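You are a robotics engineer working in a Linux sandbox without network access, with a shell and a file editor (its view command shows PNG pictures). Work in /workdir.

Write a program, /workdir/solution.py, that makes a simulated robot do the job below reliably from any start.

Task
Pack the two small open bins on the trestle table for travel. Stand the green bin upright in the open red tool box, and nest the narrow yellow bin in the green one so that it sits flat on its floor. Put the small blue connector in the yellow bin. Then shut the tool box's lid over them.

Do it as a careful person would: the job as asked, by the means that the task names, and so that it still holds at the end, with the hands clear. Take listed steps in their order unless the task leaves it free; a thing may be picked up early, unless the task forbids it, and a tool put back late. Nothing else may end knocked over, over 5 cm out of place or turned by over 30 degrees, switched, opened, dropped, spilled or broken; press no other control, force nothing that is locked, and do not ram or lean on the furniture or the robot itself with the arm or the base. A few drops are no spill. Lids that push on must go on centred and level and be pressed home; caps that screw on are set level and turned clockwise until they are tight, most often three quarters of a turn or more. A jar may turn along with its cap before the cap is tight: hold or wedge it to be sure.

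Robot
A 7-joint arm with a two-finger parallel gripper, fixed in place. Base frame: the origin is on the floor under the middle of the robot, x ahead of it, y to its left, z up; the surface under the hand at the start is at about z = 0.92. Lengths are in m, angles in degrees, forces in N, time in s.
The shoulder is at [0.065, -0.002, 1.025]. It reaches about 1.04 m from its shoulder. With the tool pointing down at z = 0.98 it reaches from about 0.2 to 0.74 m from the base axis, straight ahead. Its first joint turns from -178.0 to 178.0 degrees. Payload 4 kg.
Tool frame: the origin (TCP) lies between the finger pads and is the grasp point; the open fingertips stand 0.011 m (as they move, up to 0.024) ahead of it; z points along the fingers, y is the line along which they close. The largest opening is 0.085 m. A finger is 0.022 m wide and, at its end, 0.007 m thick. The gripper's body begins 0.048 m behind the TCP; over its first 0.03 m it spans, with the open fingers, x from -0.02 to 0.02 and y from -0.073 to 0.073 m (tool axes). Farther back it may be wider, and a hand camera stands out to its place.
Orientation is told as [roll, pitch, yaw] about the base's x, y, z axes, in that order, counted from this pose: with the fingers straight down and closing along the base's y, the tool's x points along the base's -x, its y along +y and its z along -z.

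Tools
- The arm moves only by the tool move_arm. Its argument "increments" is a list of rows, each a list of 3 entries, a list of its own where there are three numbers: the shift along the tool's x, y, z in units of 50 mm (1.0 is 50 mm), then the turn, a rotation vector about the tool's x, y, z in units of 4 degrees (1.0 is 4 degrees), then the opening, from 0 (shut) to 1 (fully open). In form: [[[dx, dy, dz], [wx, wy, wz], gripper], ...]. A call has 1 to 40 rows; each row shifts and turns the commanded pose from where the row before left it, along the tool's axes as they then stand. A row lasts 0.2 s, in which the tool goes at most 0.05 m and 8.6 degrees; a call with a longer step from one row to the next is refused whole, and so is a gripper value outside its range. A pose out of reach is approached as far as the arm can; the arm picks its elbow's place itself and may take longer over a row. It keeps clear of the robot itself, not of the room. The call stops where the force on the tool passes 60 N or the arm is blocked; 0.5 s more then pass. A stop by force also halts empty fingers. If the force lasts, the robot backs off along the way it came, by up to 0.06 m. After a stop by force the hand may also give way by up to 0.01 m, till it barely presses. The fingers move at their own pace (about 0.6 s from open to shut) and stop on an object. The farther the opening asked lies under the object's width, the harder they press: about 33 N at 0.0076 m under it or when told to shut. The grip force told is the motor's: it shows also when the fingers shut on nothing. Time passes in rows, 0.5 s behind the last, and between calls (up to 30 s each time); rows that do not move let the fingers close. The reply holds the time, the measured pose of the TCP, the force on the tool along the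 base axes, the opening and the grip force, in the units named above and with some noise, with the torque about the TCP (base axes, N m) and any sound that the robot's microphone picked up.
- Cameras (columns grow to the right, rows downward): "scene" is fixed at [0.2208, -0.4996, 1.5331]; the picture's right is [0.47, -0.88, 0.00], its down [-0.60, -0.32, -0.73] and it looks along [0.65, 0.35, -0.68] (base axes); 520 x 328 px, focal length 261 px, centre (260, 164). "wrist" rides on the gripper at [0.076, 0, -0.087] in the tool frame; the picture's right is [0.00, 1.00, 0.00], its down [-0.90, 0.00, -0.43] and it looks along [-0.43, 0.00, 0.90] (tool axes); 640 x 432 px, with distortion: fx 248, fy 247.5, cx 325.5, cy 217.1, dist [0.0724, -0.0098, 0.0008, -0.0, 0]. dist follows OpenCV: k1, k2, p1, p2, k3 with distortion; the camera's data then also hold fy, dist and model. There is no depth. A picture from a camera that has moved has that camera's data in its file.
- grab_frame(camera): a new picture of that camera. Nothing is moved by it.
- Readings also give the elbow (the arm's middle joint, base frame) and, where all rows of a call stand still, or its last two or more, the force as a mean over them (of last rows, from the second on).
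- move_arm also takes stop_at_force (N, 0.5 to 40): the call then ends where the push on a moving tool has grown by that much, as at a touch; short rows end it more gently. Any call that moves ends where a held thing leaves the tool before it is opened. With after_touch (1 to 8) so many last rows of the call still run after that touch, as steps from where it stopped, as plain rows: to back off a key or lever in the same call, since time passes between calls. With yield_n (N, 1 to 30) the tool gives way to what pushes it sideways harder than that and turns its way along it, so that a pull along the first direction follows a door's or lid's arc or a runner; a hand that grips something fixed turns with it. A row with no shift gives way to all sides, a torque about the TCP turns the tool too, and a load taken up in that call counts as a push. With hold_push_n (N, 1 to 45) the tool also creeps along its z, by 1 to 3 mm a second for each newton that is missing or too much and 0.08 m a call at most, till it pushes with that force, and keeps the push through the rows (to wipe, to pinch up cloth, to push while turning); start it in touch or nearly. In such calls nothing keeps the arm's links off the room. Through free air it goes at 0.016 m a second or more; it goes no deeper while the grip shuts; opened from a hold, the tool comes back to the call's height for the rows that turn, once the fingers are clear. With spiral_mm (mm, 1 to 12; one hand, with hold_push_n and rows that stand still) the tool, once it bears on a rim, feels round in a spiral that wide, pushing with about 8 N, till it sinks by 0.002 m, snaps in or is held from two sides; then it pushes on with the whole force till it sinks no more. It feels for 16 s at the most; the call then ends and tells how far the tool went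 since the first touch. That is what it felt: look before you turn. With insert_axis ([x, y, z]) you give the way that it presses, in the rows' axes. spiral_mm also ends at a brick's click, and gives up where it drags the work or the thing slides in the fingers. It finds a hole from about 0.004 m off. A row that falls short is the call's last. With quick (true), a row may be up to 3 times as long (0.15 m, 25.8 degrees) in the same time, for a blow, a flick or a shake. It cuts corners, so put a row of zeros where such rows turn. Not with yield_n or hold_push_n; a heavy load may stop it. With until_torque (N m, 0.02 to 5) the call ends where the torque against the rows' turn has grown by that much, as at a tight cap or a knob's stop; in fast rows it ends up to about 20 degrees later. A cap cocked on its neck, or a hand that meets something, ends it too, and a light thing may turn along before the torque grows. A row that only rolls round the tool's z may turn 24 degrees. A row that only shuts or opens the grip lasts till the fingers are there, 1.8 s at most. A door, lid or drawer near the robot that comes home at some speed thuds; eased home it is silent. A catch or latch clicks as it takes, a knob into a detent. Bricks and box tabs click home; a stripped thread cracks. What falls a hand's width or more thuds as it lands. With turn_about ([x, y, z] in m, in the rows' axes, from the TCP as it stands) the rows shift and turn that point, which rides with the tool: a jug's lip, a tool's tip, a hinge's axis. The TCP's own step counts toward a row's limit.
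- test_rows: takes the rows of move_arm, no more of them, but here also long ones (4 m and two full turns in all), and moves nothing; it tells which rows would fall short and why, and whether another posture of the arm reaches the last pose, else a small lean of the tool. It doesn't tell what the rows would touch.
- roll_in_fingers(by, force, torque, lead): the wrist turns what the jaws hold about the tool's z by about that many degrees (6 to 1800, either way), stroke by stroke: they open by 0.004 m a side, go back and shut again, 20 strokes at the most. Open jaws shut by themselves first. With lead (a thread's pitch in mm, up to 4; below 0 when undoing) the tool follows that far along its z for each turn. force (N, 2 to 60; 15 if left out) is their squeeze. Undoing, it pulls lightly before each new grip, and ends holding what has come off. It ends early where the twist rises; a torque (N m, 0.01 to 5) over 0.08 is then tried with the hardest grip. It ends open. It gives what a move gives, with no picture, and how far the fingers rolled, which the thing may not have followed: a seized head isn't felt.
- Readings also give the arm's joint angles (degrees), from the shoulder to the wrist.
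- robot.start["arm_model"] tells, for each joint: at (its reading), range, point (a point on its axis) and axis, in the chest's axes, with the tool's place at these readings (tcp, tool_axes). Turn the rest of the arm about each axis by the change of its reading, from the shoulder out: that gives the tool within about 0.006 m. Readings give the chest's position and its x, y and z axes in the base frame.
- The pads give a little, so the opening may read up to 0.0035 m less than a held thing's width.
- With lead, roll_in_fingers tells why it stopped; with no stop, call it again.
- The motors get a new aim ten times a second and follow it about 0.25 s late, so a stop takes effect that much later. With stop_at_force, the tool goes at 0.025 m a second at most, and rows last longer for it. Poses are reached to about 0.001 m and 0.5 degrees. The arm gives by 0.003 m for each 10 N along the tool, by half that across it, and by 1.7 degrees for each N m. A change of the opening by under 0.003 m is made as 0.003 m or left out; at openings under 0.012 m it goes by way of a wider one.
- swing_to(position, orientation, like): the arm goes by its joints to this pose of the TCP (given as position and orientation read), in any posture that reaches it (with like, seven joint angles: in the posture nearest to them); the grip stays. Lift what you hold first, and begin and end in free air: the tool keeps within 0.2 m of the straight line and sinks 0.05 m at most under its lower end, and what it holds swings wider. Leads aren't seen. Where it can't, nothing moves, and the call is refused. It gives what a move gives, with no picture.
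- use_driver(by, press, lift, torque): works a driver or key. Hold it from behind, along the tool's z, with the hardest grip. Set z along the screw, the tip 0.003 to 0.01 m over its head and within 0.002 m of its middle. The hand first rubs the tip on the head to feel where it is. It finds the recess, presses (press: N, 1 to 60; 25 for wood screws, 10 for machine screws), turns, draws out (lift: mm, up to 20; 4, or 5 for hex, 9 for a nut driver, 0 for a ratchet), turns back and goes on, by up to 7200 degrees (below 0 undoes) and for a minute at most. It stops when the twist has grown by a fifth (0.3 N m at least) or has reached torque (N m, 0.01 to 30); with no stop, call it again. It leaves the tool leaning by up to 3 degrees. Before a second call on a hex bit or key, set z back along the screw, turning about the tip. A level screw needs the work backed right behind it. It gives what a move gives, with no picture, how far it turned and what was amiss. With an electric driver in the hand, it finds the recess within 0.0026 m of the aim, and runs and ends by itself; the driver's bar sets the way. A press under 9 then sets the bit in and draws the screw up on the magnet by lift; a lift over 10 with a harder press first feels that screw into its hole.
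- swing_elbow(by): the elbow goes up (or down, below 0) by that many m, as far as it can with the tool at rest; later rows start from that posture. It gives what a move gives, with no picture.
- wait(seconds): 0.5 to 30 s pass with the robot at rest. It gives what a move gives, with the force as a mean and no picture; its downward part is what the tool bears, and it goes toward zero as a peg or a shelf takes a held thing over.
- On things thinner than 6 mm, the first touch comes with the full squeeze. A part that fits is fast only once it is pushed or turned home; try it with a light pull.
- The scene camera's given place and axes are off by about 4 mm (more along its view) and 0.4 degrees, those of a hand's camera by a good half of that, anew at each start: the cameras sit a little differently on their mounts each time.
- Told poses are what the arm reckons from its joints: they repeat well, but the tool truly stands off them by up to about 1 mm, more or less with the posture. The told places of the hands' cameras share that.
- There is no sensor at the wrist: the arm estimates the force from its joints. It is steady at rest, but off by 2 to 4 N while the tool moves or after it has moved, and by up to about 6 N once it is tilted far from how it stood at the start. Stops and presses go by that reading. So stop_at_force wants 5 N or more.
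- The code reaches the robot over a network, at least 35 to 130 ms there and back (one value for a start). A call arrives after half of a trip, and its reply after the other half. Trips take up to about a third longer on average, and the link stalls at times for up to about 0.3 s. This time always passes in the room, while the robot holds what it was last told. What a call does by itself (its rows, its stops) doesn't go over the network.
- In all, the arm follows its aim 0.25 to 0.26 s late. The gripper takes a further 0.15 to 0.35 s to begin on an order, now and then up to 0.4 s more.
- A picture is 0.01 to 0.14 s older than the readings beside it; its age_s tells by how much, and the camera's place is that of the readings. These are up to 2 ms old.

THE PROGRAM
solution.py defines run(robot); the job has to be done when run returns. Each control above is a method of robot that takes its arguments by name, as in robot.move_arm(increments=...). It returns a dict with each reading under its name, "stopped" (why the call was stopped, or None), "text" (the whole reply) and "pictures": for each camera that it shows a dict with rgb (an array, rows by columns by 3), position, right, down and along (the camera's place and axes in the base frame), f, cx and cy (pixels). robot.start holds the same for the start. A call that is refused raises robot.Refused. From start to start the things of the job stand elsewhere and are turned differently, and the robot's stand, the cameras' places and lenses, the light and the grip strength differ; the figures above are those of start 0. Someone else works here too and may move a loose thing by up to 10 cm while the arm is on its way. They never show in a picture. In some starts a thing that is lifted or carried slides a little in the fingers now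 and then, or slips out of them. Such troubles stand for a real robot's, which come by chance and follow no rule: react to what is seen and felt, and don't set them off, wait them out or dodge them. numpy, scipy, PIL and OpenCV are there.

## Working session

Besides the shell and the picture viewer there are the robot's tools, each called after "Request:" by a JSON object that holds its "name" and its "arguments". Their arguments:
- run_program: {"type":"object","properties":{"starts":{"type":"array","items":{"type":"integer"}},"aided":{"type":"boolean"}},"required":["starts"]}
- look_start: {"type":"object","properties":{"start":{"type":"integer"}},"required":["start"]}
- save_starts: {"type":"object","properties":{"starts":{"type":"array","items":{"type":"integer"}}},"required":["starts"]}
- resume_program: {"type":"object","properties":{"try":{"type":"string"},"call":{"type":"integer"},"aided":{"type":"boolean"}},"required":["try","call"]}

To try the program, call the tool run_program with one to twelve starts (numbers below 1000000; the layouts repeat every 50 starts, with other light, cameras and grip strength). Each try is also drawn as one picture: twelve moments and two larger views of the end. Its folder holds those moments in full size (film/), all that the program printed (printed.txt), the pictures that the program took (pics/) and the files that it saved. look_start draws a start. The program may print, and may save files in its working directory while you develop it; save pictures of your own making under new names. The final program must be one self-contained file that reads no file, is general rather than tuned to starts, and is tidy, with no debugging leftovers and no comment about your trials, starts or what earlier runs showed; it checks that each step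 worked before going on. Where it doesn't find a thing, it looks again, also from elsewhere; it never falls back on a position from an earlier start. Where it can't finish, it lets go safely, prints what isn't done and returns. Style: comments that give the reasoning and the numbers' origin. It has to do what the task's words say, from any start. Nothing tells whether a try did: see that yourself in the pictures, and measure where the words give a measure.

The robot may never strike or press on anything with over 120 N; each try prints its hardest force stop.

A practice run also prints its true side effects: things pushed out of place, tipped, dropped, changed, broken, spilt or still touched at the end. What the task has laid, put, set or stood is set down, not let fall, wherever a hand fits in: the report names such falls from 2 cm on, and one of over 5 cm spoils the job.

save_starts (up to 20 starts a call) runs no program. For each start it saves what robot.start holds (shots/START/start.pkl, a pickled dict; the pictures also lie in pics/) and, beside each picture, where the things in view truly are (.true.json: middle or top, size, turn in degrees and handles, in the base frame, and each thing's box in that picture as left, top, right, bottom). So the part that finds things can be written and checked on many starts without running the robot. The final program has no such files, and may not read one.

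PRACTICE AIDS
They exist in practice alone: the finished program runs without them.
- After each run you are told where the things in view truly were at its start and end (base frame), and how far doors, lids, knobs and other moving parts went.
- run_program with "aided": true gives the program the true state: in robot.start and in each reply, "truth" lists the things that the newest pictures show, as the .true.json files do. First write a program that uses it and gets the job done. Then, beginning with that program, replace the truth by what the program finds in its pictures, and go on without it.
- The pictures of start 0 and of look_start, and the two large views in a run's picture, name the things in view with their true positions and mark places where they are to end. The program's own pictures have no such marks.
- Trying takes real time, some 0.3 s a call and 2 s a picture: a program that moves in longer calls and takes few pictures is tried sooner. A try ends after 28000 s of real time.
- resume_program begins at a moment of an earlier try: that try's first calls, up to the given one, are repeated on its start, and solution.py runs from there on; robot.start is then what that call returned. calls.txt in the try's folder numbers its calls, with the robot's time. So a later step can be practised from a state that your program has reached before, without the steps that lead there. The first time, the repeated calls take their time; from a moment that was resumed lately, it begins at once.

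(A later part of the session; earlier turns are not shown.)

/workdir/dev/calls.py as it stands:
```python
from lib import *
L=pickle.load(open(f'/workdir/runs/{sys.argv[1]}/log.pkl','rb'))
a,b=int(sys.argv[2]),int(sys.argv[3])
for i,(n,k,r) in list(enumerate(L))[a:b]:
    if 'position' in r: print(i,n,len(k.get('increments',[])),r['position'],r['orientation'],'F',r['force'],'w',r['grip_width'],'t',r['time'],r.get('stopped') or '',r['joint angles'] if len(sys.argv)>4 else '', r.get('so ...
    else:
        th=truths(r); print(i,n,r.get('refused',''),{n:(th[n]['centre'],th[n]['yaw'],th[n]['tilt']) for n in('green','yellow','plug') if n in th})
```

```bash
cd /workdir/dev; sed -n 1,330p src/4_job.py
```

```text
# ----------------------------------------------------------------------- job

TABLE_TOP = 0.92        # as the robot's description gives it
CRUISE = 1.11           # TCP height at which a held green bin passes 0.02 m over the box
LOOK_HEIGHT = 1.17      # about as high as the wrist can hold the fingers straight down
PINCH_DEPTH = 0.024     # two thirds of a pad, and the knuckles stay over the box's rim
LIGHT_TOUCH, FIRM_TOUCH = 6, 10     # N; the force reading drifts by up to 4 N in motion
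TRIES = 6

# The lid's way down, as rows of: its angle; the hand's lean; the finger that bears
# on it (1 upper, -1 lower); the edge that it bears on, as mm from the hinge and mm
# over the rim; how far the fingertip reaches past that edge. The hinge's friction
# holds the lid down to about 60 degrees, so the upper finger pulls it by its tab.
# From there it sinks by itself, and the lower finger bears it: first under its rim,
# then under the tab, where the finger is not trapped when the lid is shut.
LID_WAY = ((100, 55, 1, 218, 30, 18), (80, 48, 1, 218, 30, 20), (60, 42, 1, 218, 30, 22),
           (45, 42, -1, 202, 2, 14), (14, 45, -1, 202, 2, 12), (6, 45, -1, 218, 22, 14),
           (-1.5, 45, -1, 218, 22, 14))
LID_OPENING = 0.06      # spans the lid's 39 mm at every lean of that table
TAB_X = -0.033

#DEV
TRACE = []
def trace(*a):
    TRACE.append(' '.join(('[' + ' '.join('%.1f' % v for v in x) + ']') if isinstance(x, np.ndarray) else '%.2f' % x if isinstance(x, float) else str(x) for x in a))
def show(T):
    return np.r_[T[:3, 3] * 1000, rotation_vector(T)].round(1)
def versus(thing):
    for t in LOG[-1][2].get('truth') or []:
        n = t['name']
        if n == 'parts bin': n = 'green bin' if sorted(t['size'])[1] > 0.1 else 'yellow bin'
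        if {'battery connector': 'blue connector'}.get(n, n) == thing.name and thing.pose is not None:
            c = thing.middle - (thing.pose[:3, 1] * 0.01 if 'box' in n else 0)
            return 'err [%.1f %.1f %.1f] yaw %.1f tilt %.1f/%d' % (*((c - t['centre']) * 1000), (heading(thing.pose[:3, 0]) - t['yaw'] + 180) % 360 - 180, angle_between(thing.pose[:3, 2], Z), t['tilt'])
    return ''
#END


class Job:
    def __init__(self, robot):
        self.robot, self.arm, self.camera = robot, Arm(robot), Camera()
        self.box = Thing("red tool box", RED, tool_box())
        self.lid = Thing("lid", RED, box_lid())
        self.green = Thing("green bin", GREEN, parts_bin(98, 75, 80, ledge_from=-45, front=44))
        self.yellow = Thing("yellow bin", YELLOW, parts_bin(83, 35, 55, ledge_from=-21, front=30.5))
        self.plug = Thing("blue connector", BLUE, connector())
        self.things = (self.box, self.lid, self.green, self.yellow, self.plug)
        self.lid_angle = LID_OPEN
        self.views = []         # pictures from above, which also show where there is room
        self.failed_grasps = []
        self.held = None
        self.hold = None        # the held thing's pose, seen from the arm's aim
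        self.picked_at = None
        self.trail = []         # the way back out from between the things

    def scenery(self, *but):
        return [thing for thing in self.things if thing.pose is not None and thing not in but]

    # ---- seeing

    def view_of(self, shot):
        view = View(shot, self.camera)
        view.hide_body(hand(round(self.arm.width / MM)).edges[:-3], self.arm.pose)
        return view

    def look(self):
        return self.view_of(self.robot.grab_frame(camera="wrist")["pictures"]["wrist"])

    def track(self, thing, views, moves=STANDING, reaches=(8, 5, 3, 2, 2), least=0.4):
        """Refits a thing from where it is thought to be, and keeps that pose if the
        fit is poor. A right fit meets over half of the edges, a wrong one under a third."""
        before = thing.pose
        share, hits = refine(views, {thing: moves}, self.scenery(), reaches=reaches)[thing]
        trace('track', len(LOG) - 1, thing.name[:6], share, int(hits), show(inv(before) @ thing.pose), versus(thing))
        if share < least or hits < 20:
            thing.pose = before
            return False
        return True

    def search(self, thing, views):
        """Finds a thing anew. The colours can't tell its two ends apart, the edges can."""
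        fits = []
        for pose in rough_poses(views, thing, TABLE_TOP)[:3]:
            for flip in (0, 180):
                thing.pose = pose @ turn(Z, flip)
                share, hits = refine(views, {thing: STANDING}, self.scenery())[thing]
                fits.append((share * hits, share, hits, thing.pose))
        trace('search', len(LOG), thing.name, [(round(float(f[1]), 2), int(f[2])) for f in fits])
        _, share, hits, pose = max(fits, key=lambda fit: fit[0], default=(0, 0, 0, None))
        thing.pose = pose if share >= 0.4 and hits >= 20 else None
        return thing.pose is not None

    def find_box(self, views):
        outlines = [self.box.shape.outline, apply(lid_at(np.eye(4), self.lid_angle), self.lid.shape.outline)]
        poses = rough_poses(views, self.box, TABLE_TOP, outlines=outlines)
        if poses:
            self.box.pose = poses[0]
            self.lid.pose = lid_at(self.box.pose, self.lid_angle)
        return bool(poses)

    def yard(self, height):
        """The place in front of the box where the hand turns: a held bin sweeps 0.18 m
        around it, so it lies that far from the box's front wall."""
        return np.append(apply(self.box.pose, np.array([0.04, -0.28, 0]))[:2], height)

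    def look_around(self, place, spins):
        views = []
        for spin in spins:
            self.arm.go(within_reach(tool_pose(place, spin)))
            views.append(self.look())
        return views

    def survey(self):
        """Finds the box and the things, and the hand camera's mounting error with them:
        that error turns with the hand while the things stay where they are."""
        pictures, place = self.robot.start["pictures"], np.append(self.arm.pose[:2, 3], LOOK_HEIGHT)
        views = [View(pictures["scene"], Camera()), self.view_of(pictures["wrist"])]
        self.arm.swing(tool_pose(place, 40))
        self.arm.opening = 0.024
        if not self.find_box(views) and not self.find_box(self.look_around(place, (270, 180, 110, 40))):
            raise Setback("the red tool box is nowhere to be seen")
        self.views = views[1:] + self.look_around(self.yard(LOOK_HEIGHT), (40, 110, 180, 270))
        self.find_box(self.views)
        refine(self.views, {self.box: STANDING}, self.scenery(), self.camera, reaches=(10, 8, 5, 3, 2))
        self.lid.pose = lid_at(self.box.pose, self.lid_angle)
        bins = [thing for thing in (self.green, self.yellow) if self.search(thing, self.views)]
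        fits = refine(self.views, dict.fromkeys([self.box] + bins, STANDING), self.scenery(), self.camera,
                      reaches=(5, 3, 2, 2))
        trace('survey', show(self.camera.error), np.array([f[0] for f in fits.values()]))
        if fits[self.box][0] < 0.3:
            raise Setback("the red thing on the table doesn't fit the tool box")
        self.lid.pose = lid_at(self.box.pose, self.lid_angle)
        self.search(self.plug, self.views)

    def locate(self, thing):
        """Looks for a thing from where the hand is, then from all round the yard, then
        from beside it on the side where the table is bare."""
        if self.search(thing, [self.look()]):
            return
        for offset in ((0, 0, 0), (0.2, 0.05, 0), (0, 0.15, 0)):
            place = self.yard(LOOK_HEIGHT) + self.box.pose[:3, :3] @ offset
            self.travel(within_reach(tool_pose(place, 270)))
            views = self.look_around(place, (270, 180, 90))
            self.views += views
            if self.search(thing, views):
                return
        raise Setback(f"the {thing.name} is nowhere to be seen")

    # ---- moving about

    def travel(self, goal):
        """Goes up, across and down; wide turns are made in the yard."""
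        (here, spin, lean), (there, new_spin, new_lean) = tool_parts(self.arm.aim), tool_parts(goal)
        height = max(here[2], there[2], CRUISE if self.held is None else 0)
        way = [tool_pose((*here[:2], height), spin, lean)]
        if abs(new_spin - spin) > 30:
            way += [tool_pose(self.yard(height), spin), tool_pose(self.yard(height), new_spin)]
        way += [tool_pose((*there[:2], height), new_spin, new_lean)]
        self.arm.go(*map(within_reach, way), goal)

    def clutter(self, points):
        """How many of the points may lie in something unknown: at least two pictures
        show them, and none of them against the table or one of the job's things."""
        labels = []
        for view in self.views:
            local = apply(inv(view.pose), points)
            labels.append(np.where(local[:, 2] > 0.02, view.lookup(view.label, view.pixels(local), HIDDEN), HIDDEN))
        labels = np.array(labels)
        return (((labels == OTHER).sum(0) >= 2) & np.isin(labels, (OTHER, HIDDEN)).all(0)).sum()

    def roomiest(self, options, obstacles):
        """The best of some (tool pose, opening, cost). A cost of 1 weighs as much as
        1 mm less room, and room beyond 8 mm, twice the errors, is worth nothing more."""
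        best = (-np.inf, None, None)
        for pose, opening, cost in sorted(options, key=lambda option: option[2]):
            if reachable(pose) and 8 - cost > best[0]:
                shape = hand(round(opening / MM))
                way = [backed(pose, distance) for distance in (0, 0.02, 0.04)]
                room = min(clearance(shape, p, obstacles, 0.008) for p in way) / MM
                if room > 1 and apply(pose, shape.corners)[:, 2].min() > TABLE_TOP + 0.002:
                    worth = room - cost - 0.1 * self.clutter(apply(pose, shape.points))
                    if worth > best[0]: note = (room, cost, self.clutter(apply(pose, shape.points)), tool_parts(pose)[1:])
                    best = max(best, (worth, pose, opening), key=lambda option: option[0])
        if best[1] is None:
            raise Setback("there is no room for the hand")
        trace('roomiest', best[0], note, best[2])
        return best[1:]

    def creep(self, *goals, pace=0.005, touch=FIRM_TOUCH):
        """A guarded move between the things."""
        for goal in goals:
            self.trail.append(self.arm.aim)
            self.arm.go(goal, pace=pace, touch=touch)

    # ---- taking hold

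    def wall_grasps(self, thing):
        """Pinches of a bin's tall wall, best at its middle, where the bin hangs level."""
        top = thing.shape.corners.max(0)
        for along, depth, opening, yaw in itertools.product(
                (0, 0.015, -0.015), (PINCH_DEPTH, 0.016), (0.024, 0.014), (0, 180)):
            tcp = (along, top[1] - WALL / 2, top[2] - depth + fingertip(WALL))
            pose = thing.pose @ frame(tcp, FINGERS_DOWN) @ turn(Z, yaw)
            cost = (abs(along) / 4 + (PINCH_DEPTH - depth) / 3 + (0.024 - opening) / 5) / MM
            yield pose, opening, cost + abs(tool_parts(pose)[1] - 180) / 180

    def plug_grasps(self, thing):
        """Grips across the connector, best across its flat sides and from straight
        above, with the fingertips 4 mm over what it stands on."""
        tips = np.append(thing.middle[:2], thing.heights()[0] + 0.004)
        level_axes = [k for k in range(3) if abs(thing.pose[2, k]) < 0.6]
        for k, yaw, lean, play in itertools.product(level_axes, (90, -90), (0, 15, -15, 30, -30), (0.016, 0.008)):
            width = thing.shape.size[k]
            pose = frame(tips) @ turn(Z, heading(thing.pose[:3, k]) + yaw) @ frame(axes=FINGERS_DOWN)
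            # Leaning lowers a corner of the 22 mm wide fingertips.
            pose = raised(pose @ turn(Y, lean), 0.011 * abs(np.sin(np.radians(lean))))
            pose = within_reach(pose @ frame(-fingertip(width) * Z), tips)
            cost = 2 * (k != 1) + abs(lean) / 8 + (0.016 - play) / MM / 4
            yield pose, width + play, cost + abs(tool_parts(pose)[1] - 180) / 180

    def approach(self, thing):
        """Brings the open fingers just over the thing and returns the grasp. Someone
        may move the thing meanwhile, so two pictures in a row have to agree."""
        for _ in range(TRIES):
            if thing.pose is None:
                self.locate(thing)
            options = self.plug_grasps(thing) if thing is self.plug else self.wall_grasps(thing)
            options = [(pose, opening, cost + 6 * sum(close(pose, f, 0.008, 10) for f in self.failed_grasps))
                       for pose, opening, cost in options]
            grasp, self.arm.opening = self.roomiest(options, self.scenery(*[self.plug] * (thing is self.plug)))
            on_thing, planned = inv(thing.pose) @ grasp, thing.pose
            ready = backed(grasp, PINCH_DEPTH + 0.016)
            self.travel(within_reach(raised(ready, max(CRUISE - ready[2, 3], 0.03))))
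            if not self.track(thing, [self.look()]):
                self.locate(thing)
            elif close(thing.pose, planned, 0.008, 10):
                planned = thing.pose
                self.arm.go(backed(planned @ on_thing, PINCH_DEPTH + 0.016), pace=0.015)
                if self.track(thing, [self.look()]) and close(thing.pose, planned, 0.004, 6):
                    return thing.pose @ on_thing
        raise Setback(f"the {thing.name} is not where it was a moment before")

    def pick(self, thing):
        """Grips the thing, unless it is held already, and lifts it over the box's rim."""
        if self.held is not thing:
            grasp, opening = self.approach(thing), self.arm.opening
            self.failed_grasps.append(grasp)
            self.creep(grasp)
            self.arm.grip(0)
            trace('grip', self.arm.width * 1000)
            thinnest, thickest = (0.01, 0.028) if thing is self.plug else (WALL / 2, 2 * WALL)
            if not thinnest < self.arm.width < thickest:
                self.arm.grip(opening)
                raise Setback(f"the fingers shut to {self.arm.width / MM:.0f} mm, not on the {thing.name}")
            self.held, self.hold, self.picked_at = thing, inv(self.arm.aim) @ thing.pose, self.arm.aim
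            self.trail = []
            self.arm.go(within_reach(raised(self.arm.aim, 0.015)), pace=0.008)
            self.failed_grasps.pop()
        self.check_hold()
        lift = self.box.heights()[1] + 0.022 - thing.heights()[0]
        self.arm.go(within_reach(raised(self.arm.aim, max(lift, 0))), pace=0.02)

    def check_hold(self):
        """Measures how a bin lies in the fingers and returns the picture. Flat pads keep
        it square, so it can only slide and swivel in their plane. The connector is
        mostly hidden there; it is small enough to be set down by touch however it lies."""
        thing, view = self.held, self.look()
        thing.pose = self.arm.aim @ self.hold
        if self.arm.width < WALL / 2:
            raise Setback(f"the {thing.name} has slipped out")
        if thing is not self.plug:
            pads = apply(inv(self.hold), 0.012 * Z)
            moves = freedom((10, 1, 10), (0, 10, 0.5), about=pads)
            if not self.track(thing, [view], moves, reaches=(10, 6, 4, 3, 2, 2), least=0.6):
                score = colour_score([view], thing.colour, [thing.shape.outline])
                thing.pose = climb(score, thing.pose, moves[[0, 2, 3]], (0.5, 0.2))[1]
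                if not self.track(thing, [view], moves, least=0.6):
                    self.put_back()
                    raise Setback(f"the {thing.name} couldn't be measured in the fingers")
            self.hold = inv(self.arm.aim) @ thing.pose
            trace('hold', show(self.hold), self.arm.width * 1000)
        return view

    # ---- putting down

    def holding_at(self, pose):
        """The tool pose that holds the thing at a pose, leaned about its foot if need be."""
        tool = pose @ inv(self.hold)
        foot = apply(pose, apply(inv(pose), tool[:3, 3]) * (1, 1, 0))
        return within_reach(tool, foot, pose[:3, 0])

    def release(self, opening):
        """Opens the fingers, draws them out, and measures where the thing has ended up."""
        thing = self.held
        thing.pose, self.held, self.trail = self.arm.aim @ self.hold, None, []
        self.arm.grip(opening)
        self.arm.go(backed(self.arm.aim, 0.03), pace=0.005, touch=FIRM_TOUCH)
        self.arm.go(within_reach(raised(self.arm.aim, CRUISE - self.arm.aim[2, 3])), pace=0.02)
        if not self.track(thing, self.look_down(), LOOSE):
            self.locate(thing)

    def look_down(self):
        """Two pictures between wide open fingers, 0.07 m apart for depth."""
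        self.arm.grip(FULL_OPENING)
        views = [self.look()]
        place, spin, _ = tool_parts(self.arm.aim)
        self.arm.go(within_reach(tool_pose(place + apply(turn(Z, bearing(place)), -0.07 * X), spin)))
        return views + [self.look()]

    def touch_down(self, tool, pace):
        """Goes on till the thing touches, at most to 3 mm below where that is due."""
        self.trail.append(self.arm.aim)
        self.arm.move(raised(tool, -0.003), pace=pace, touch=LIGHT_TOUCH)
        trace('set down', (self.arm.pose[2, 3] - tool[2, 3]) * 1000, self.arm.stopped)

    def set_down(self, tool, last):
        """A stop takes 0.25 s, so the last bit is slow enough to keep the touch light."""
        self.creep(within_reach(raised(tool, last)))
        self.touch_down(tool, pace=0.001)
        if self.arm.pose[2, 3] > tool[2, 3] + last:
            raise Setback(f"the {self.held.name} has met something too early")

    def put_back(self):
        """Sets the held thing down where it was taken from, by touch alone."""
        self.back_out()
        self.travel(within_reach(raised(self.picked_at, 0.11)))
        self.touch_down(self.picked_at, pace=0.002)
        self.release(self.arm.width + 0.012)
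```

```bash
cd /workdir/dev; sed -n '331,$p' src/4_job.py
```

```text
    def back_out(self):
        trail, self.trail = self.trail, []
        self.arm.move(*reversed(trail), pace=0.005)

    def steer(self, container, pose, tolerance):
        """Brings the held bin to a pose within a container. Both are measured in one
        picture, so that the camera's and the arm's errors drop out between them."""
        for _ in range(4):
            tool = self.holding_at(container.pose @ pose)
            wanted = inv(container.pose) @ tool @ self.hold
            self.creep(tool)
            self.track(container, [self.check_hold()])
            miss = inv(wanted) @ inv(container.pose) @ self.held.pose
            trace('steer', show(miss))
            # Along the bin is where room is short; across and up 3 mm more will do.
            if abs(miss[0, 3]) < tolerance and close(miss, np.eye(4), tolerance + 0.003, 1.5):
                return
        raise Setback(f"the {self.held.name} doesn't follow the hand")

    def stand_green(self):
        # The tall wall faces the robot, the nearest grip for the arm, and the bin sits
        # 5 mm toward the hinge, which leaves 23 mm for the outer finger.
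        seat = frame((0, 0.005, BOX_FLOOR)) @ turn(Z, 180)
        self.pick(self.green)
        self.travel(self.holding_at(self.box.pose @ raised(seat, 0.102)))
        self.steer(self.box, raised(seat, 0.097), 0.003)
        self.steer(self.box, raised(seat, 0.025), 0.003)
        self.set_down(self.holding_at(self.box.pose @ seat), last=0.005)
        self.release(0.013)

    def nest_yellow(self):
        """The green bin's ledges are 168 mm apart and the yellow one's span 166 mm, but
        below them it is only 163 mm long. So it goes in tipped by 5 degrees with its
        ribbed end first, shifts that end under the ledge, and only then levels out."""
        across = -0.008     # keeps the outer knuckle off the green bin's tall wall

        def tipped(sunk):
            return frame((0, across, 0.078)) @ turn(Y, 5) @ frame((-0.0015, 0, -sunk))

        self.pick(self.yellow)
        self.travel(self.holding_at(self.green.pose @ tipped(-0.025)))
        self.steer(self.green, tipped(-0.016), 0.0006)
        self.steer(self.green, tipped(0.018), 0.0012)
        self.steer(self.green, tipped(0.052), 0.0015)
        way = [frame(0.004 * X) @ tipped(0.053), frame((0.003, across, 0.014))]
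        self.creep(*(self.holding_at(self.green.pose @ pose) for pose in way), pace=0.003)
        self.steer(self.green, frame((0, across, 0.012)), 0.003)
        self.set_down(self.holding_at(self.green.pose @ frame((0, across, BIN_FLOOR))), last=0.005)
        self.release(0.013)

    def put_plug(self):
        self.pick(self.plug)
        self.plug.pose = self.arm.aim @ self.hold
        foot = np.append(self.plug.middle[:2], self.plug.heights()[0])
        grip, opening = frame(-foot) @ self.arm.aim, self.arm.width + 0.009
        options = []
        for along, across, yaw in itertools.product((0, 0.02, -0.02), (0, 0.006, -0.006), range(0, 360, 15)):
            spot = apply(self.yellow.pose, np.array([along, across, BIN_FLOOR]))
            upright = frame(spot) @ turn(Z, yaw + heading(self.yellow.pose[:3, 0]) - heading(grip[:3, 0])) @ grip
            pose = within_reach(upright, spot)
            options.append((pose, opening, abs(along) / 0.02 + abs(across) / 0.012
                            + angle_between(pose[:3, 2], upright[:3, 2]) / 4))
        tool, _ = self.roomiest(options, self.scenery(self.plug))
        in_bin = inv(self.yellow.pose) @ tool
        self.travel(within_reach(raised(backed(tool, 0.04), 0.06)))
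        self.track(self.yellow, [self.check_hold()])
        tool = within_reach(self.yellow.pose @ in_bin)
        self.creep(backed(tool, 0.04))
        self.set_down(tool, last=0.012)
        self.release(opening)

    # ---- the lid

    def lid_grip(self, angle):
        """The tool pose that has the lid's front edge between its fingers at an angle."""
        leans, places = [], []
        for at, lean, finger, out, over, past in LID_WAY:
            tipped = turn(X, lean + at)[:3, :3]
            ahead, upward = tipped @ -Z, tipped @ Y
            places.append(np.array([TAB_X, -out * MM, over * MM]) - finger * LID_OPENING / 2 * upward
                          + (past * MM - fingertip(LID_OPENING)) * ahead)
            leans.append(lean)
        *place, lean = (np.interp(-angle, [-row[0] for row in LID_WAY], column)
                        for column in (*np.transpose(places), leans))
        axes = (self.box.pose @ turn(X, lean) @ turn(Z, 180))[:3, :3] @ FINGERS_DOWN
        return frame(apply(lid_at(self.box.pose, angle), np.array(place)), axes)

    def measure_lid(self, views):
        score = colour_score(views, RED, [self.lid.shape.outline])
        fits = []
        for angle in (self.lid_angle, max(range(0, LID_OPEN + 1, 4), key=lambda a: score(lid_at(self.box.pose, a)))):
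            self.lid.pose = lid_at(self.box.pose, angle)
            share, hits = refine(views, {self.lid: HINGED}, self.scenery())[self.lid]
            fits.append((share * hits, -rotation_vector(inv(self.box.pose) @ self.lid.pose)[0]))
            trace('lid', angle, share, hits, fits[-1][1])
        self.lid_angle = max(fits)[1]
        self.lid.pose = lid_at(self.box.pose, self.lid_angle)

    def shut_lid(self):
        self.arm.opening = LID_OPENING
        first = self.lid_grip(self.lid_angle)
        # The fingers come in along their own line, 8 mm clear of the tab.
        first = frame(0.008 * first[:3, 1] * np.sign(first[2, 1])) @ first
        self.travel(tool_pose(self.yard(LOOK_HEIGHT), tool_parts(first)[1]))
        self.arm.go(first @ frame(-0.07 * Z))
        self.arm.go(first, pace=0.005, touch=FIRM_TOUCH)
        angles = np.linspace(self.lid_angle, LID_WAY[-1][0], int(self.lid_angle / 2) + 2)
        # Lifting the lid's 1 kg or so takes a few N, so only a jam passes 20 N.
        self.arm.go(*map(self.lid_grip, angles), pace=0.008, touch=20)
        self.arm.go(self.arm.aim @ frame(-0.04 * Z), pace=0.008)
        self.lid_angle = 0
        self.arm.go(raised(self.arm.aim, 0.08))
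        self.measure_lid(self.look_around(self.yard(LOOK_HEIGHT), (90, 30)))

    # ---- the whole job

    def stands_in(self, thing, container, floor):
        if thing.pose is None or container.pose is None or thing is self.held:
            return False
        inside = inv(container.pose) @ thing.pose
        trace('stands_in', thing.name, show(inside))
        within = (np.abs(apply(inside, thing.shape.middle)[:2]) < container.shape.size[:2] / 2).all()
        if thing is self.plug:
            return within and thing.heights()[0] < container.heights()[0] + floor + 0.008
        return within and abs(inside[2, 3] - floor) < 0.004 and angle_between(inside[:3, 2], Z) < 3

    def steps(self):
        return (("the green bin stands in the tool box", self.stand_green,
                 lambda: self.stands_in(self.green, self.box, BOX_FLOOR)),
                ("the yellow bin sits in the green one", self.nest_yellow,
                 lambda: self.stands_in(self.yellow, self.green, BIN_FLOOR)),
                ("the connector is in the yellow bin", self.put_plug,
                 lambda: self.stands_in(self.plug, self.yellow, BIN_FLOOR)),
                ("the lid is shut", self.shut_lid, lambda: self.lid_angle < 2))

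    def recover(self):
        """Gets the hand out into free air; a thing that has slipped out must be found anew."""
        self.arm.grip(self.arm.opening)
        if self.held and self.arm.width < WALL / 2:
            self.held.pose, self.held = None, None
        self.back_out()

    def pack(self):
        self.survey()
        for _ in range(3 * TRIES):
            step = next((step for _, step, done in self.steps() if not done()), None)
            if step is None:
                return
            try:
                step()
            except Setback as setback:
                print(f"Trying again: {setback}.")
                trace('SETBACK', len(LOG) - 1, setback)
                self.recover()


def run(robot):
    job = Job(robot)
    job.pack()
    missing = [aim for aim, _, done in job.steps() if not done()]
    print("Not done: " + "; ".join(missing) + "." if missing else "Done.")
```

```bash
cd /workdir; cat runs/010_start8/trace.txt | head -90; ls runs/010_start8 runs/010_start8/film
```

```text
search 10 green bin [(0.61, 1567), (0.44, 1295), (0.4, 1152), (0.61, 1553)]
search 10 yellow bin [(0.81, 1940), (0.52, 1263), (0.45, 1055), (0.39, 928)]
survey [-1.4 0.1 -3.3 -0.1 -0.4 0.2] [0.6 0.7 0.8]
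search 10 blue connector [(0.84, 141), (0.84, 141), (0.84, 141), (0.84, 141)]
stands_in green bin [-97.7 -249.1 -0.1 0.0 0.0 13.1]
roomiest 7.24 (np.float64(8.0), np.float64(0.4616392474363202), np.int64(3), (np.float64(96.90493546146237), array([ 0., -0.,  0.]))) 0.02
track 11 green  0.84 395 [0.0 -0.4 0.1 0.0 0.0 -0.0] err [0.7 -1.6 0.0] yaw -0.0 tilt 0.0/0
track 13 green  0.02 19 [-0.0 0.3 0.0 0.0 0.0 -1.9] err [35.9 -50.4 0.0] yaw -2.9 tilt 0.0/0
roomiest 7.14 (np.float64(8.0), np.float64(0.4617438786348835), np.int64(4), (np.float64(96.88610184572097), array([ 0., -0.,  0.]))) 0.02
track 15 green  0.06 54 [4.4 2.4 -0.0 0.0 0.0 -4.6] err [40.8 -51.9 0.0] yaw -5.6 tilt 0.0/0
search 17 green bin [(0.53, 289), (0.27, 153), (0.2, 106), (0.33, 161)]
roomiest 6.61 (np.float64(8.0), np.float64(0.4921941632686202), np.int64(9), (np.float64(91.40505061164836), array([ 0., -0.,  0.]))) 0.02
track 18 green  0.83 389 [1.5 -0.0 0.0 0.0 0.0 -0.1] err [0.2 -1.4 0.1] yaw 0.1 tilt 0.0/0
track 20 green  0.90 362 [-0.2 -0.5 -0.2 0.0 0.0 0.0] err [-0.2 -1.6 -0.1] yaw 0.2 tilt 0.0/0
grip 4.00
track 24 green  0.72 153 [0.2 -2.1 -1.6 0.0 -0.1 -0.2] err [-0.2 -2.5 -0.8] yaw -0.1 tilt 0.1/1
hold [0.2 75.1 82.0 180.0 0.4 -0.2] 4.00
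track 29 green  0.82 172 [-0.4 3.3 -4.9 0.0 -0.4 0.1] err [-0.6 0.4 -1.1] yaw -0.0 tilt 1.6/1
hold [-0.2 71.7 87.0 180.0 0.2 -0.8] 4.00
track 29 red to 0.98 62 [0.0 -1.2 0.0 0.0 0.0 -0.2] err [-7.7 -10.8 -0.5] yaw -0.3 tilt 0.0/0
steer [-0.4 2.1 -5.0 0.0 -0.4 0.3]
track 31 green  0.64 271 [-1.6 -0.1 0.6 -0.0 0.6 -0.7] err [-0.1 -0.7 -0.4] yaw -1.0 tilt 0.6/0
hold [-1.8 71.8 86.3 -180.0 -1.3 -0.2] 4.00
track 31 red to 0.79 70 [-0.0 1.0 0.1 0.0 0.0 0.4] err [-7.0 -10.2 -0.4] yaw 0.0 tilt 0.0/0
steer [-1.6 0.9 0.5 0.0 0.6 -1.0]
set down -1.30 None
track 40 green  0.51 632 [-3.3 -2.2 -0.6 -0.6 2.4 0.0] err [2.2 -1.1 -3.6] yaw -1.0 tilt 2.5/0
stands_in green bin [3.3 7.2 3.4 3.7 0.9 -179.9]
stands_in yellow bin [-165.6 251.3 -8.1 -1.5 -2.3 94.6]
roomiest 7.50 (np.float64(8.0), np.float64(0.19505826353390981), np.int64(3), (np.float64(215.11048743610377), array([ 0., -0.,  0.]))) 0.02
track 42 yellow 0.92 261 [-0.9 -0.9 0.0 0.0 0.0 0.2] err [0.4 -0.7 0.3] yaw -0.2 tilt 0.0/0
track 44 yellow 0.93 246 [-0.3 0.5 0.2 0.0 0.0 -0.0] err [1.0 -0.8 0.5] yaw -0.2 tilt 0.0/0
grip 4.00
track 48 yellow 0.99 153 [-0.2 2.1 0.9 -0.0 -0.2 -0.4] err [0.9 -0.9 1.4] yaw -0.6 tilt 0.2/0
hold [0.2 -30.9 54.5 -0.6 179.8 -0.0] 4.00
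SETBACK 50 stopped in row 11: the held thing left the tool; the commanded pose is now the measured one
stands_in green bin [3.3 7.2 3.4 3.7 0.9 -179.9]
search 53 yellow bin [(0.88, 397), (0.27, 120), (0.46, 111), (0.88, 398)]
roomiest 7.92 (np.float64(8.0), np.float64(0.07660690752092908), np.int64(0), (np.float64(193.78924335376723), array([ 0., -0.,  0.]))) 0.02
track 54 yellow 0.86 245 [-0.1 0.1 0.1 0.0 0.0 0.1] err [0.8 -1.4 0.6] yaw -0.7 tilt 0.0/0
track 56 yellow 0.88 235 [-0.2 0.0 0.2 0.0 0.0 0.1] err [0.9 -1.3 0.8] yaw -0.6 tilt 0.0/0
grip 4.00
track 60 yellow 0.95 168 [-0.4 1.4 -13.9 -0.0 -0.3 -0.2] err [0.3 -2.0 0.9] yaw 0.1 tilt 0.3/0
hold [0.4 -31.6 69.3 -0.4 179.7 -0.0] 4.00
track 64 yellow 0.92 170 [-1.3 0.4 -7.3 0.0 -0.3 -0.1] err [1.6 -1.4 -1.9] yaw -0.1 tilt 10.0/9
hold [1.7 -31.2 76.6 -0.5 179.5 0.0] 4.00
track 64 green  0.58 111 [-0.6 2.5 -0.0 0.0 -0.0 0.9] err [0.8 -3.3 -3.6] yaw -0.0 tilt 2.5/0
steer [-0.9 -2.1 -7.6 0.1 -0.2 -1.0]
track 66 yellow 0.88 163 [0.4 -0.2 -0.1 0.0 0.0 -0.0] err [1.0 -1.8 -1.0] yaw -0.1 tilt 10.2/9
hold [1.3 -31.4 76.7 -0.6 179.5 0.0] 4.00
track 66 green  0.60 120 [-0.1 -0.1 -0.0 -0.0 0.0 -0.1] err [0.9 -3.3 -3.6] yaw -0.1 tilt 2.5/0
steer [0.5 -0.1 -0.0 -0.0 0.0 0.0]
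track 68 yellow 0.85 158 [0.3 0.3 -0.0 0.0 0.2 0.0] err [1.1 -1.1 -2.0] yaw -0.2 tilt 8.8/8
hold [1.0 -31.1 76.7 -0.6 179.7 -0.0] 4.00
track 68 green  0.41 121 [0.7 0.3 -0.0 -0.0 -0.0 0.2] err [0.3 -3.1 -3.6] yaw 0.0 tilt 2.5/0
steer [-0.3 0.0 -0.1 0.0 0.2 -0.1]
track 70 yellow 0.81 150 [-0.4 -0.5 0.4 0.0 -0.2 0.1] err [1.0 -1.0 -1.4] yaw 0.1 tilt 7.5/7
hold [1.4 -31.5 76.3 -0.4 179.6 0.0] 4.00
track 70 green  0.46 130 [-0.4 0.5 -0.1 -0.0 0.0 0.1] err [0.2 -3.7 -3.7] yaw 0.2 tilt 2.5/0
steer [-0.1 -0.9 0.5 0.0 -0.1 -0.0]
track 74 yellow 0.72 132 [0.8 0.4 -0.0 0.0 0.1 -0.0] err [0.5 -1.0 -1.7] yaw 0.2 tilt 2.9/2
hold [0.6 -31.2 76.3 -0.5 179.7 -0.0] 4.00
track 74 green  0.47 139 [0.3 0.5 0.1 0.0 -0.0 0.0] err [-0.4 -3.9 -3.6] yaw 0.2 tilt 2.5/0
steer [0.5 -0.2 -0.2 0.0 0.1 -0.0]
set down 3.91 stopped in row 8: the force on the tool changed by as much as was asked; the commanded pose now lies on the row's line, as far along as the tool got
track 83 yellow 0.70 844 [0.2 -1.8 -1.1 -0.8 -2.8 0.0] err [1.2 -0.9 -1.0] yaw 0.4 tilt 1.8/0
stands_in green bin [3.4 3.5 3.3 3.7 0.9 -178.8]
stands_in yellow bin [0.5 -10.0 6.0 -1.2 -3.2 0.2]
roomiest 4.73 (np.float64(7.9585439806125065), np.float64(3.128257646440733), np.int64(1), (np.float64(96.913623640668), array([ 1.75079224, -0.59133503,  0.        ]))) 0.02
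track 85 yellow 0.46 199 [0.3 0.3 -0.0 -0.0 0.0 -0.1] err [0.7 -0.9 -1.0] yaw 0.3 tilt 1.8/0
track 87 yellow 0.91 227 [-0.4 0.4 -0.0 -0.0 0.0 -0.1] err [0.7 -1.4 -1.1] yaw 0.3 tilt 1.8/0
grip 4.00
track 91 yellow 0.93 133 [0.1 1.8 1.2 0.0 1.0 -0.4] err [0.1 -1.4 0.1] yaw -0.1 tilt 1.7/1
hold [-0.1 -31.2 62.2 0.6 -179.0 -0.0] 4.00
track 97 yellow 0.92 151 [-0.3 -0.8 1.2 -0.0 0.1 0.1] err [-0.2 -2.0 0.9] yaw 0.2 tilt 9.6/9
hold [0.2 -32.0 60.9 0.5 -178.9 0.0] 4.00
track 97 green  0.34 67 [-0.4 -4.0 0.0 -0.0 -0.0 -4.1] err [-29.4 30.7 -3.6] yaw 0.1 tilt 2.5/0
steer [-0.3 -0.8 1.2 0.0 0.1 0.1]
SETBACK 98 stopped in row 5: the force on the tool changed by as much as was asked; the commanded pose now lies on the row's line, as far along as the tool got
stands_in green bin [3.4 3.5 3.3 3.7 0.9 -178.8]
track 102 yellow 0.90 156 [1.4 0.1 -1.1 0.0 -2.4 -0.2] err [0.7 -1.3 -0.1] yaw -0.7 tilt 8.3/7
hold [-1.2 -32.0 62.1 -0.7 178.7 0.0] 4.00
track 109 yellow 0.89 155 [-0.8 0.1 0.8 0.0 0.2 -0.1] err [-0.2 -1.8 0.3] yaw 0.0 tilt 9.4/9
hold [-0.3 -31.9 61.3 -0.8 178.9 0.0] 4.00
track 109 green  0.29 56 [-2.8 -3.4 -0.0 -0.0 0.0 -4.0] err [-28.0 28.7 -3.5] yaw 0.2 tilt 2.5/0
steer [-0.8 0.1 0.8 0.0 0.2 -0.1]
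track 112 yellow 0.91 158 [0.3 -0.4 -0.0 -0.0 -0.2 -0.1] err [0.6 -1.9 0.4] yaw 0.0 tilt 9.1/9
hold [-0.6 -32.3 61.3 -1.0 178.7 0.0] 4.00
track 112 green  0.31 62 [-5.1 -3.4 -0.0 -0.0 -0.0 -4.0] err [-26.4 27.1 -3.4] yaw 0.2 tilt 2.5/0
steer [0.3 -0.4 -0.0 0.0 -0.2 -0.1]
runs/010_start8:
calls.txt
film
film.png
log.pkl
pics
printed.txt
solution.py
trace.txt

runs/010_start8/film:
00_0s.png
01_19s.png
02_52s.png
03_81s.png
04_102s.png
05_121s.png
06_143s.png
07_169s.png
08_199s.png
09_248s.png
10_291s.png
11_324s.png
```

```bash
cd /workdir/dev; python calls.py 010_start8 20 92 | cut -c1-260; head -c 1500 ../runs/010_start8/printed.txt
```

```text
20 grab_frame  {'green': ([0.307, 0.388, 0.96], -31.0, 0), 'yellow': ([0.535, 0.153, 0.947], -130.0, 0)}
21 move_arm 9 [0.344, 0.4485, 0.9998] [-0.1, 0.0, 149.2] F [2.2, 1.5, -0.6] w 0.024 t 50.6   
22 move_arm 2 [0.344, 0.4486, 0.9999] [0.0, 0.0, 149.3] F [2.4, 1.7, -0.2] w 0.004 t 52.1   
23 move_arm 2 [0.3439, 0.4484, 1.0152] [-0.3, 0.0, 149.3] F [0.6, -0.8, -3.5] w 0.004 t 53.1   
24 grab_frame  {'green': ([0.306, 0.387, 0.974], -31.0, 1), 'yellow': ([0.535, 0.153, 0.947], -130.0, 0)}
25 move_arm 5 [0.344, 0.4487, 1.1104] [0.2, 0.1, 149.2] F [1.0, -2.3, -3.3] w 0.004 t 55.0   
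26 move_arm 40 [0.5364, 0.3911, 1.1116] [1.9, -0.3, -45.3] F [0.9, -1.8, -2.5] w 0.004 t 63.9   
27 move_arm 1 [0.5362, 0.3904, 1.111] [2.3, -0.1, -44.8] F [1.3, 0.2, -3.3] w 0.004 t 64.6   
28 move_arm 2 [0.5374, 0.3914, 1.1051] [1.5, 0.0, -44.8] F [1.6, -0.8, -2.3] w 0.004 t 65.8   
29 grab_frame  {'green': ([0.59, 0.443, 1.062], 135.0, 1), 'yellow': ([0.535, 0.153, 0.947], -130.0, 0)}
30 move_arm 14 [0.5394, 0.3952, 1.0388] [0.1, -0.6, -45.2] F [-0.6, -1.7, -1.3] w 0.004 t 69.5   
31 grab_frame  {'green': ([0.592, 0.446, 0.993], 135.0, 0), 'yellow': ([0.535, 0.153, 0.947], -130.0, 0)}
32 move_arm 5 [0.5407, 0.3956, 1.0178] [-0.1, 0.3, -44.2] F [-1.4, -1.9, -3.1] w 0.004 t 71.5   
33 move_arm 8 [0.54, 0.3962, 1.0121] [0.2, -0.4, -44.2] F [-1.7, -0.2, 2.6] w 0.004 t 73.7   
34 move_arm 2 [0.5401, 0.3961, 1.0121] [0.0, -0.5, -44.2] F [0.0, -1.1, -0.2] w 0.0127 t 75.5   
35 move_arm 7 [0.5404, 0.3962, 1.0397] [-0.2, 0.2, -44.2] F [-1.0, -1.6, -0.7] w 0.0127 t 77.5   
36 move_arm 4 [0.5403, 0.3962, 1.1092] [2.9, -0.3, -44.3] F [1.9, -4.1, 0.5] w 0.0127 t 79.0   
37 move_arm 2 [0.5408, 0.3955, 1.1105] [3.0, -0.3, -44.3] F [2.1, -2.3, 0.6] w 0.0852 t 80.9   
38 grab_frame  {'green': ([0.592, 0.448, 0.967], 136.0, 0), 'yellow': ([0.535, 0.153, 0.947], -130.0, 0)}
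39 move_arm 3 [0.487, 0.3519, 1.1097] [-0.2, 0.2, -44.3] F [1.3, -1.4, -1.0] w 0.0852 t 83.1   
40 grab_frame  {'green': ([0.592, 0.448, 0.967], 136.0, 0), 'yellow': ([0.535, 0.153, 0.947], -130.0, 0), 'plug': ([0.659, 0.235, 0.932], -140.0, 0)}
41 move_arm 21 [0.5609, 0.1296, 1.1103] [0.1, -0.2, -130.3] F [0.6, -0.9, -2.0] w 0.0248 t 90.1   
42 grab_frame  {'green': ([0.592, 0.448, 0.967], 136.0, 0), 'yellow': ([0.535, 0.153, 0.947], -130.0, 0), 'plug': ([0.659, 0.235, 0.932], -140.0, 0)}
43 move_arm 7 [0.5607, 0.1301, 1.0154] [0.1, -0.3, -130.2] F [-0.3, -0.7, 0.0] w 0.0244 t 92.5   
44 grab_frame  {'green': ([0.592, 0.448, 0.967], 136.0, 0), 'yellow': ([0.535, 0.153, 0.947], -130.0, 0)}
45 move_arm 8 [0.561, 0.1295, 0.9756] [0.1, -0.3, -130.2] F [-0.4, -2.8, 1.1] w 0.0244 t 94.9   
46 move_arm 2 [0.5609, 0.1295, 0.9759] [0.1, -0.2, -130.2] F [-0.6, -3.0, 0.4] w 0.004 t 96.3   
47 move_arm 2 [0.5617, 0.1298, 0.9911] [0.2, -0.2, -130.2] F [-0.4, -1.3, -1.6] w 0.004 t 97.2   
48 grab_frame  {'green': ([0.592, 0.448, 0.967], 136.0, 0), 'yellow': ([0.537, 0.152, 0.962], -130.0, 0)}
49 move_arm 5 [0.5611, 0.1297, 1.0842] [0.1, -0.3, -130.3] F [-0.1, -0.3, -3.0] w 0.004 t 99.0   
50 move_arm 31 [0.419, 0.2159, 1.084] [0.0, -0.2, -149.2] F [-0.5, -1.5, 1.1] w 0.0 t 101.6 stopped in row 11: the held thing left the tool; the commanded pose is now the measured one  
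51 move_arm 2 [0.4189, 0.2158, 1.084] [0.0, -0.2, -149.2] F [-0.3, -1.4, 0.8] w 0.0 t 102.6   
52 grab_frame  {'green': ([0.592, 0.448, 0.967], 136.0, 0), 'yellow': ([0.4, 0.23, 0.947], -136.0, 0)}
53 move_arm 5 [0.4231, 0.2044, 1.1106] [-0.1, 0.1, -137.0] F [2.3, -2.2, 1.0] w 0.024 t 104.8   
54 grab_frame  {'green': ([0.592, 0.448, 0.967], 136.0, 0), 'yellow': ([0.4, 0.23, 0.947], -136.0, 0)}
55 move_arm 7 [0.4228, 0.2048, 1.0153] [-0.1, 0.0, -136.5] F [1.3, -1.9, 0.0] w 0.024 t 107.2   
56 grab_frame  {'green': ([0.592, 0.448, 0.967], 136.0, 0), 'yellow': ([0.4, 0.23, 0.947], -136.0, 0)}
57 move_arm 8 [0.423, 0.2046, 0.9752] [-0.1, 0.0, -136.5] F [1.2, -1.1, 0.8] w 0.024 t 109.7   
58 move_arm 2 [0.423, 0.2046, 0.9751] [0.0, 0.0, -136.4] F [1.0, -0.9, 0.7] w 0.004 t 111.1   
59 move_arm 2 [0.4234, 0.2044, 0.991] [-0.1, 0.1, -136.5] F [0.6, -2.6, -1.1] w 0.004 t 112.0   
60 grab_frame  {'green': ([0.592, 0.448, 0.967], 136.0, 0), 'yellow': ([0.402, 0.23, 0.948], -137.0, 0)}
61 move_arm 6 [0.4228, 0.2047, 1.0987] [0.0, 0.0, -136.5] F [-0.3, -2.1, -1.3] w 0.004 t 114.2   
62 move_arm 25 [0.5608, 0.4323, 1.0937] [-7.6, 7.6, 135.4] F [2.2, -1.4, -1.3] w 0.004 t 119.8   
63 move_arm 2 [0.5624, 0.4314, 1.0849] [-7.0, 7.3, 135.4] F [0.4, -0.5, -1.7] w 0.004 t 120.8   
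64 grab_frame  {'green': ([0.592, 0.448, 0.967], 136.0, 0), 'yellow': ([0.593, 0.454, 1.043], 135.0, 9)}
65 move_arm 2 [0.5585, 0.4309, 1.0921] [-7.0, 7.7, 136.3] F [1.0, -2.9, -1.1] w 0.004 t 122.2   
66 grab_frame  {'green': ([0.592, 0.448, 0.967], 136.0, 0), 'yellow': ([0.59, 0.454, 1.049], 136.0, 9)}
67 move_arm 7 [0.5645, 0.4302, 1.0592] [-4.3, 7.9, 136.2] F [0.5, -1.3, -1.6] w 0.004 t 125.0   
68 grab_frame  {'green': ([0.592, 0.448, 0.967], 136.0, 0), 'yellow': ([0.594, 0.451, 1.015], 136.0, 8)}
69 move_arm 7 [0.5705, 0.4296, 1.0254] [-2.1, 7.5, 136.5] F [2.3, -2.1, -0.5] w 0.004 t 127.5   
70 grab_frame  {'green': ([0.592, 0.448, 0.967], 136.0, 0), 'yellow': ([0.599, 0.449, 0.98], 136.0, 7)}
71 move_arm 2 [0.567, 0.4327, 1.0245] [-1.5, 7.7, 136.7] F [-1.0, -2.8, 0.2] w 0.004 t 128.8   
72 move_arm 6 [0.5696, 0.4312, 1.0136] [-1.6, 2.8, 136.6] F [1.5, -1.1, -1.9] w 0.004 t 131.0   
73 move_arm 1 [0.5709, 0.429, 1.0108] [-1.6, 2.8, 136.6] F [1.4, -1.1, -2.0] w 0.004 t 131.7   
74 grab_frame  {'green': ([0.592, 0.448, 0.967], 136.0, 0), 'yellow': ([0.596, 0.451, 0.965], 136.0, 2)}
75 move_arm 1 [0.573, 0.4287, 1.0079] [-1.1, 2.5, 136.6] F [1.6, -2.6, -0.3] w 0.004 t 132.9   
76 move_arm 8 [0.5734, 0.4286, 1.0063] [-0.9, 2.3, 136.6] F [0.7, -1.7, -2.0] w 0.004 t 135.2 stopped in row 8: the force on the tool changed by as much as was asked; the commanded pose now lies on the row's line, as far along as the tool got  
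77 move_arm 2 [0.5728, 0.429, 1.0062] [-0.6, 2.7, 136.6] F [0.2, -2.0, -1.8] w 0.0127 t 136.4   
78 move_arm 6 [0.5719, 0.4298, 1.0365] [-3.0, 3.1, 136.5] F [2.9, -1.4, -0.7] w 0.0127 t 138.2   
79 move_arm 4 [0.5717, 0.43, 1.1089] [-10.5, 3.7, 136.0] F [0.5, -0.9, -0.7] w 0.0127 t 139.5   
80 move_arm 2 [0.5714, 0.4308, 1.1101] [-10.6, 3.6, 136.0] F [-0.1, -1.4, -0.7] w 0.0848 t 141.3   
81 grab_frame  {'green': ([0.592, 0.448, 0.967], 136.0, 0), 'yellow': ([0.598, 0.451, 0.958], 136.0, 0)}
82 move_arm 3 [0.5175, 0.3856, 1.1095] [0.2, 0.6, 136.4] F [0.5, -2.3, 1.7] w 0.0848 t 143.4   
83 grab_frame  {'green': ([0.592, 0.448, 0.967], 136.0, 0), 'yellow': ([0.598, 0.451, 0.958], 136.0, 0)}
84 move_arm 4 [0.5747, 0.4253, 1.1103] [-10.9, 0.6, 136.4] F [0.4, -0.8, 0.5] w 0.024 t 146.8   
85 grab_frame  {'green': ([0.592, 0.448, 0.967], 136.0, 0), 'yellow': ([0.598, 0.451, 0.958], 136.0, 0)}
86 move_arm 6 [0.5747, 0.4251, 1.0328] [-2.9, -0.3, 136.4] F [1.1, -2.8, 1.0] w 0.024 t 148.9   
87 grab_frame  {'green': ([0.592, 0.448, 0.967], 136.0, 0), 'yellow': ([0.598, 0.451, 0.958], 136.0, 0)}
88 move_arm 9 [0.5745, 0.4251, 0.9921] [-1.5, -0.4, 136.4] F [1.7, -1.7, 0.9] w 0.024 t 151.6   
89 move_arm 2 [0.5744, 0.425, 0.9922] [-1.5, -0.4, 136.4] F [1.5, -1.7, 1.1] w 0.004 t 153.0   
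90 move_arm 2 [0.574, 0.4253, 1.0062] [-1.3, -0.5, 136.4] F [0.2, -2.5, -2.7] w 0.004 t 153.9   
91 grab_frame  {'green': ([0.592, 0.447, 0.967], 136.0, 0), 'yellow': ([0.597, 0.45, 0.973], 136.0, 1)}
Trying again: stopped in row 11: the held thing left the tool; the commanded pose is now the measured one.
Trying again: stopped in row 5: the force on the tool changed by as much as was asked; the commanded pose now lies on the row's line, as far along as the tool got.
Trying again: stopped in row 4: the force on the tool changed by as much as was asked; the commanded pose now lies on the row's line, as far along as the tool got.
Trying again: stopped in row 4: the force on the tool changed by as much as was asked; the commanded pose now lies on the row's line, as far along as the tool got.
Trying again: stopped in row 4: the force on the tool changed by as much as was asked; the commanded pose now lies on the row's line, as far along as the tool got.
Trying again: stopped in row 5: the force on the tool changed by as much as was asked; the commanded pose now lies on the row's line, as far along as the tool got.
Trying again: stopped in row 4: the force on the tool changed by as much as was asked; the commanded pose now lies on the row's line, as far along as the tool got.
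Trying again: stopped in row 4: the force on the tool changed by as much as was asked; the commanded pose now lies on the row's line, as far along as the tool got.
Trying again: stopped in row 3: the force on the tool changed by as much as was asked; the commanded pose now lies on the row's line, as far along as the tool got.
Trying again: stopped in row 3: the force on the tool changed by as much as was a
```

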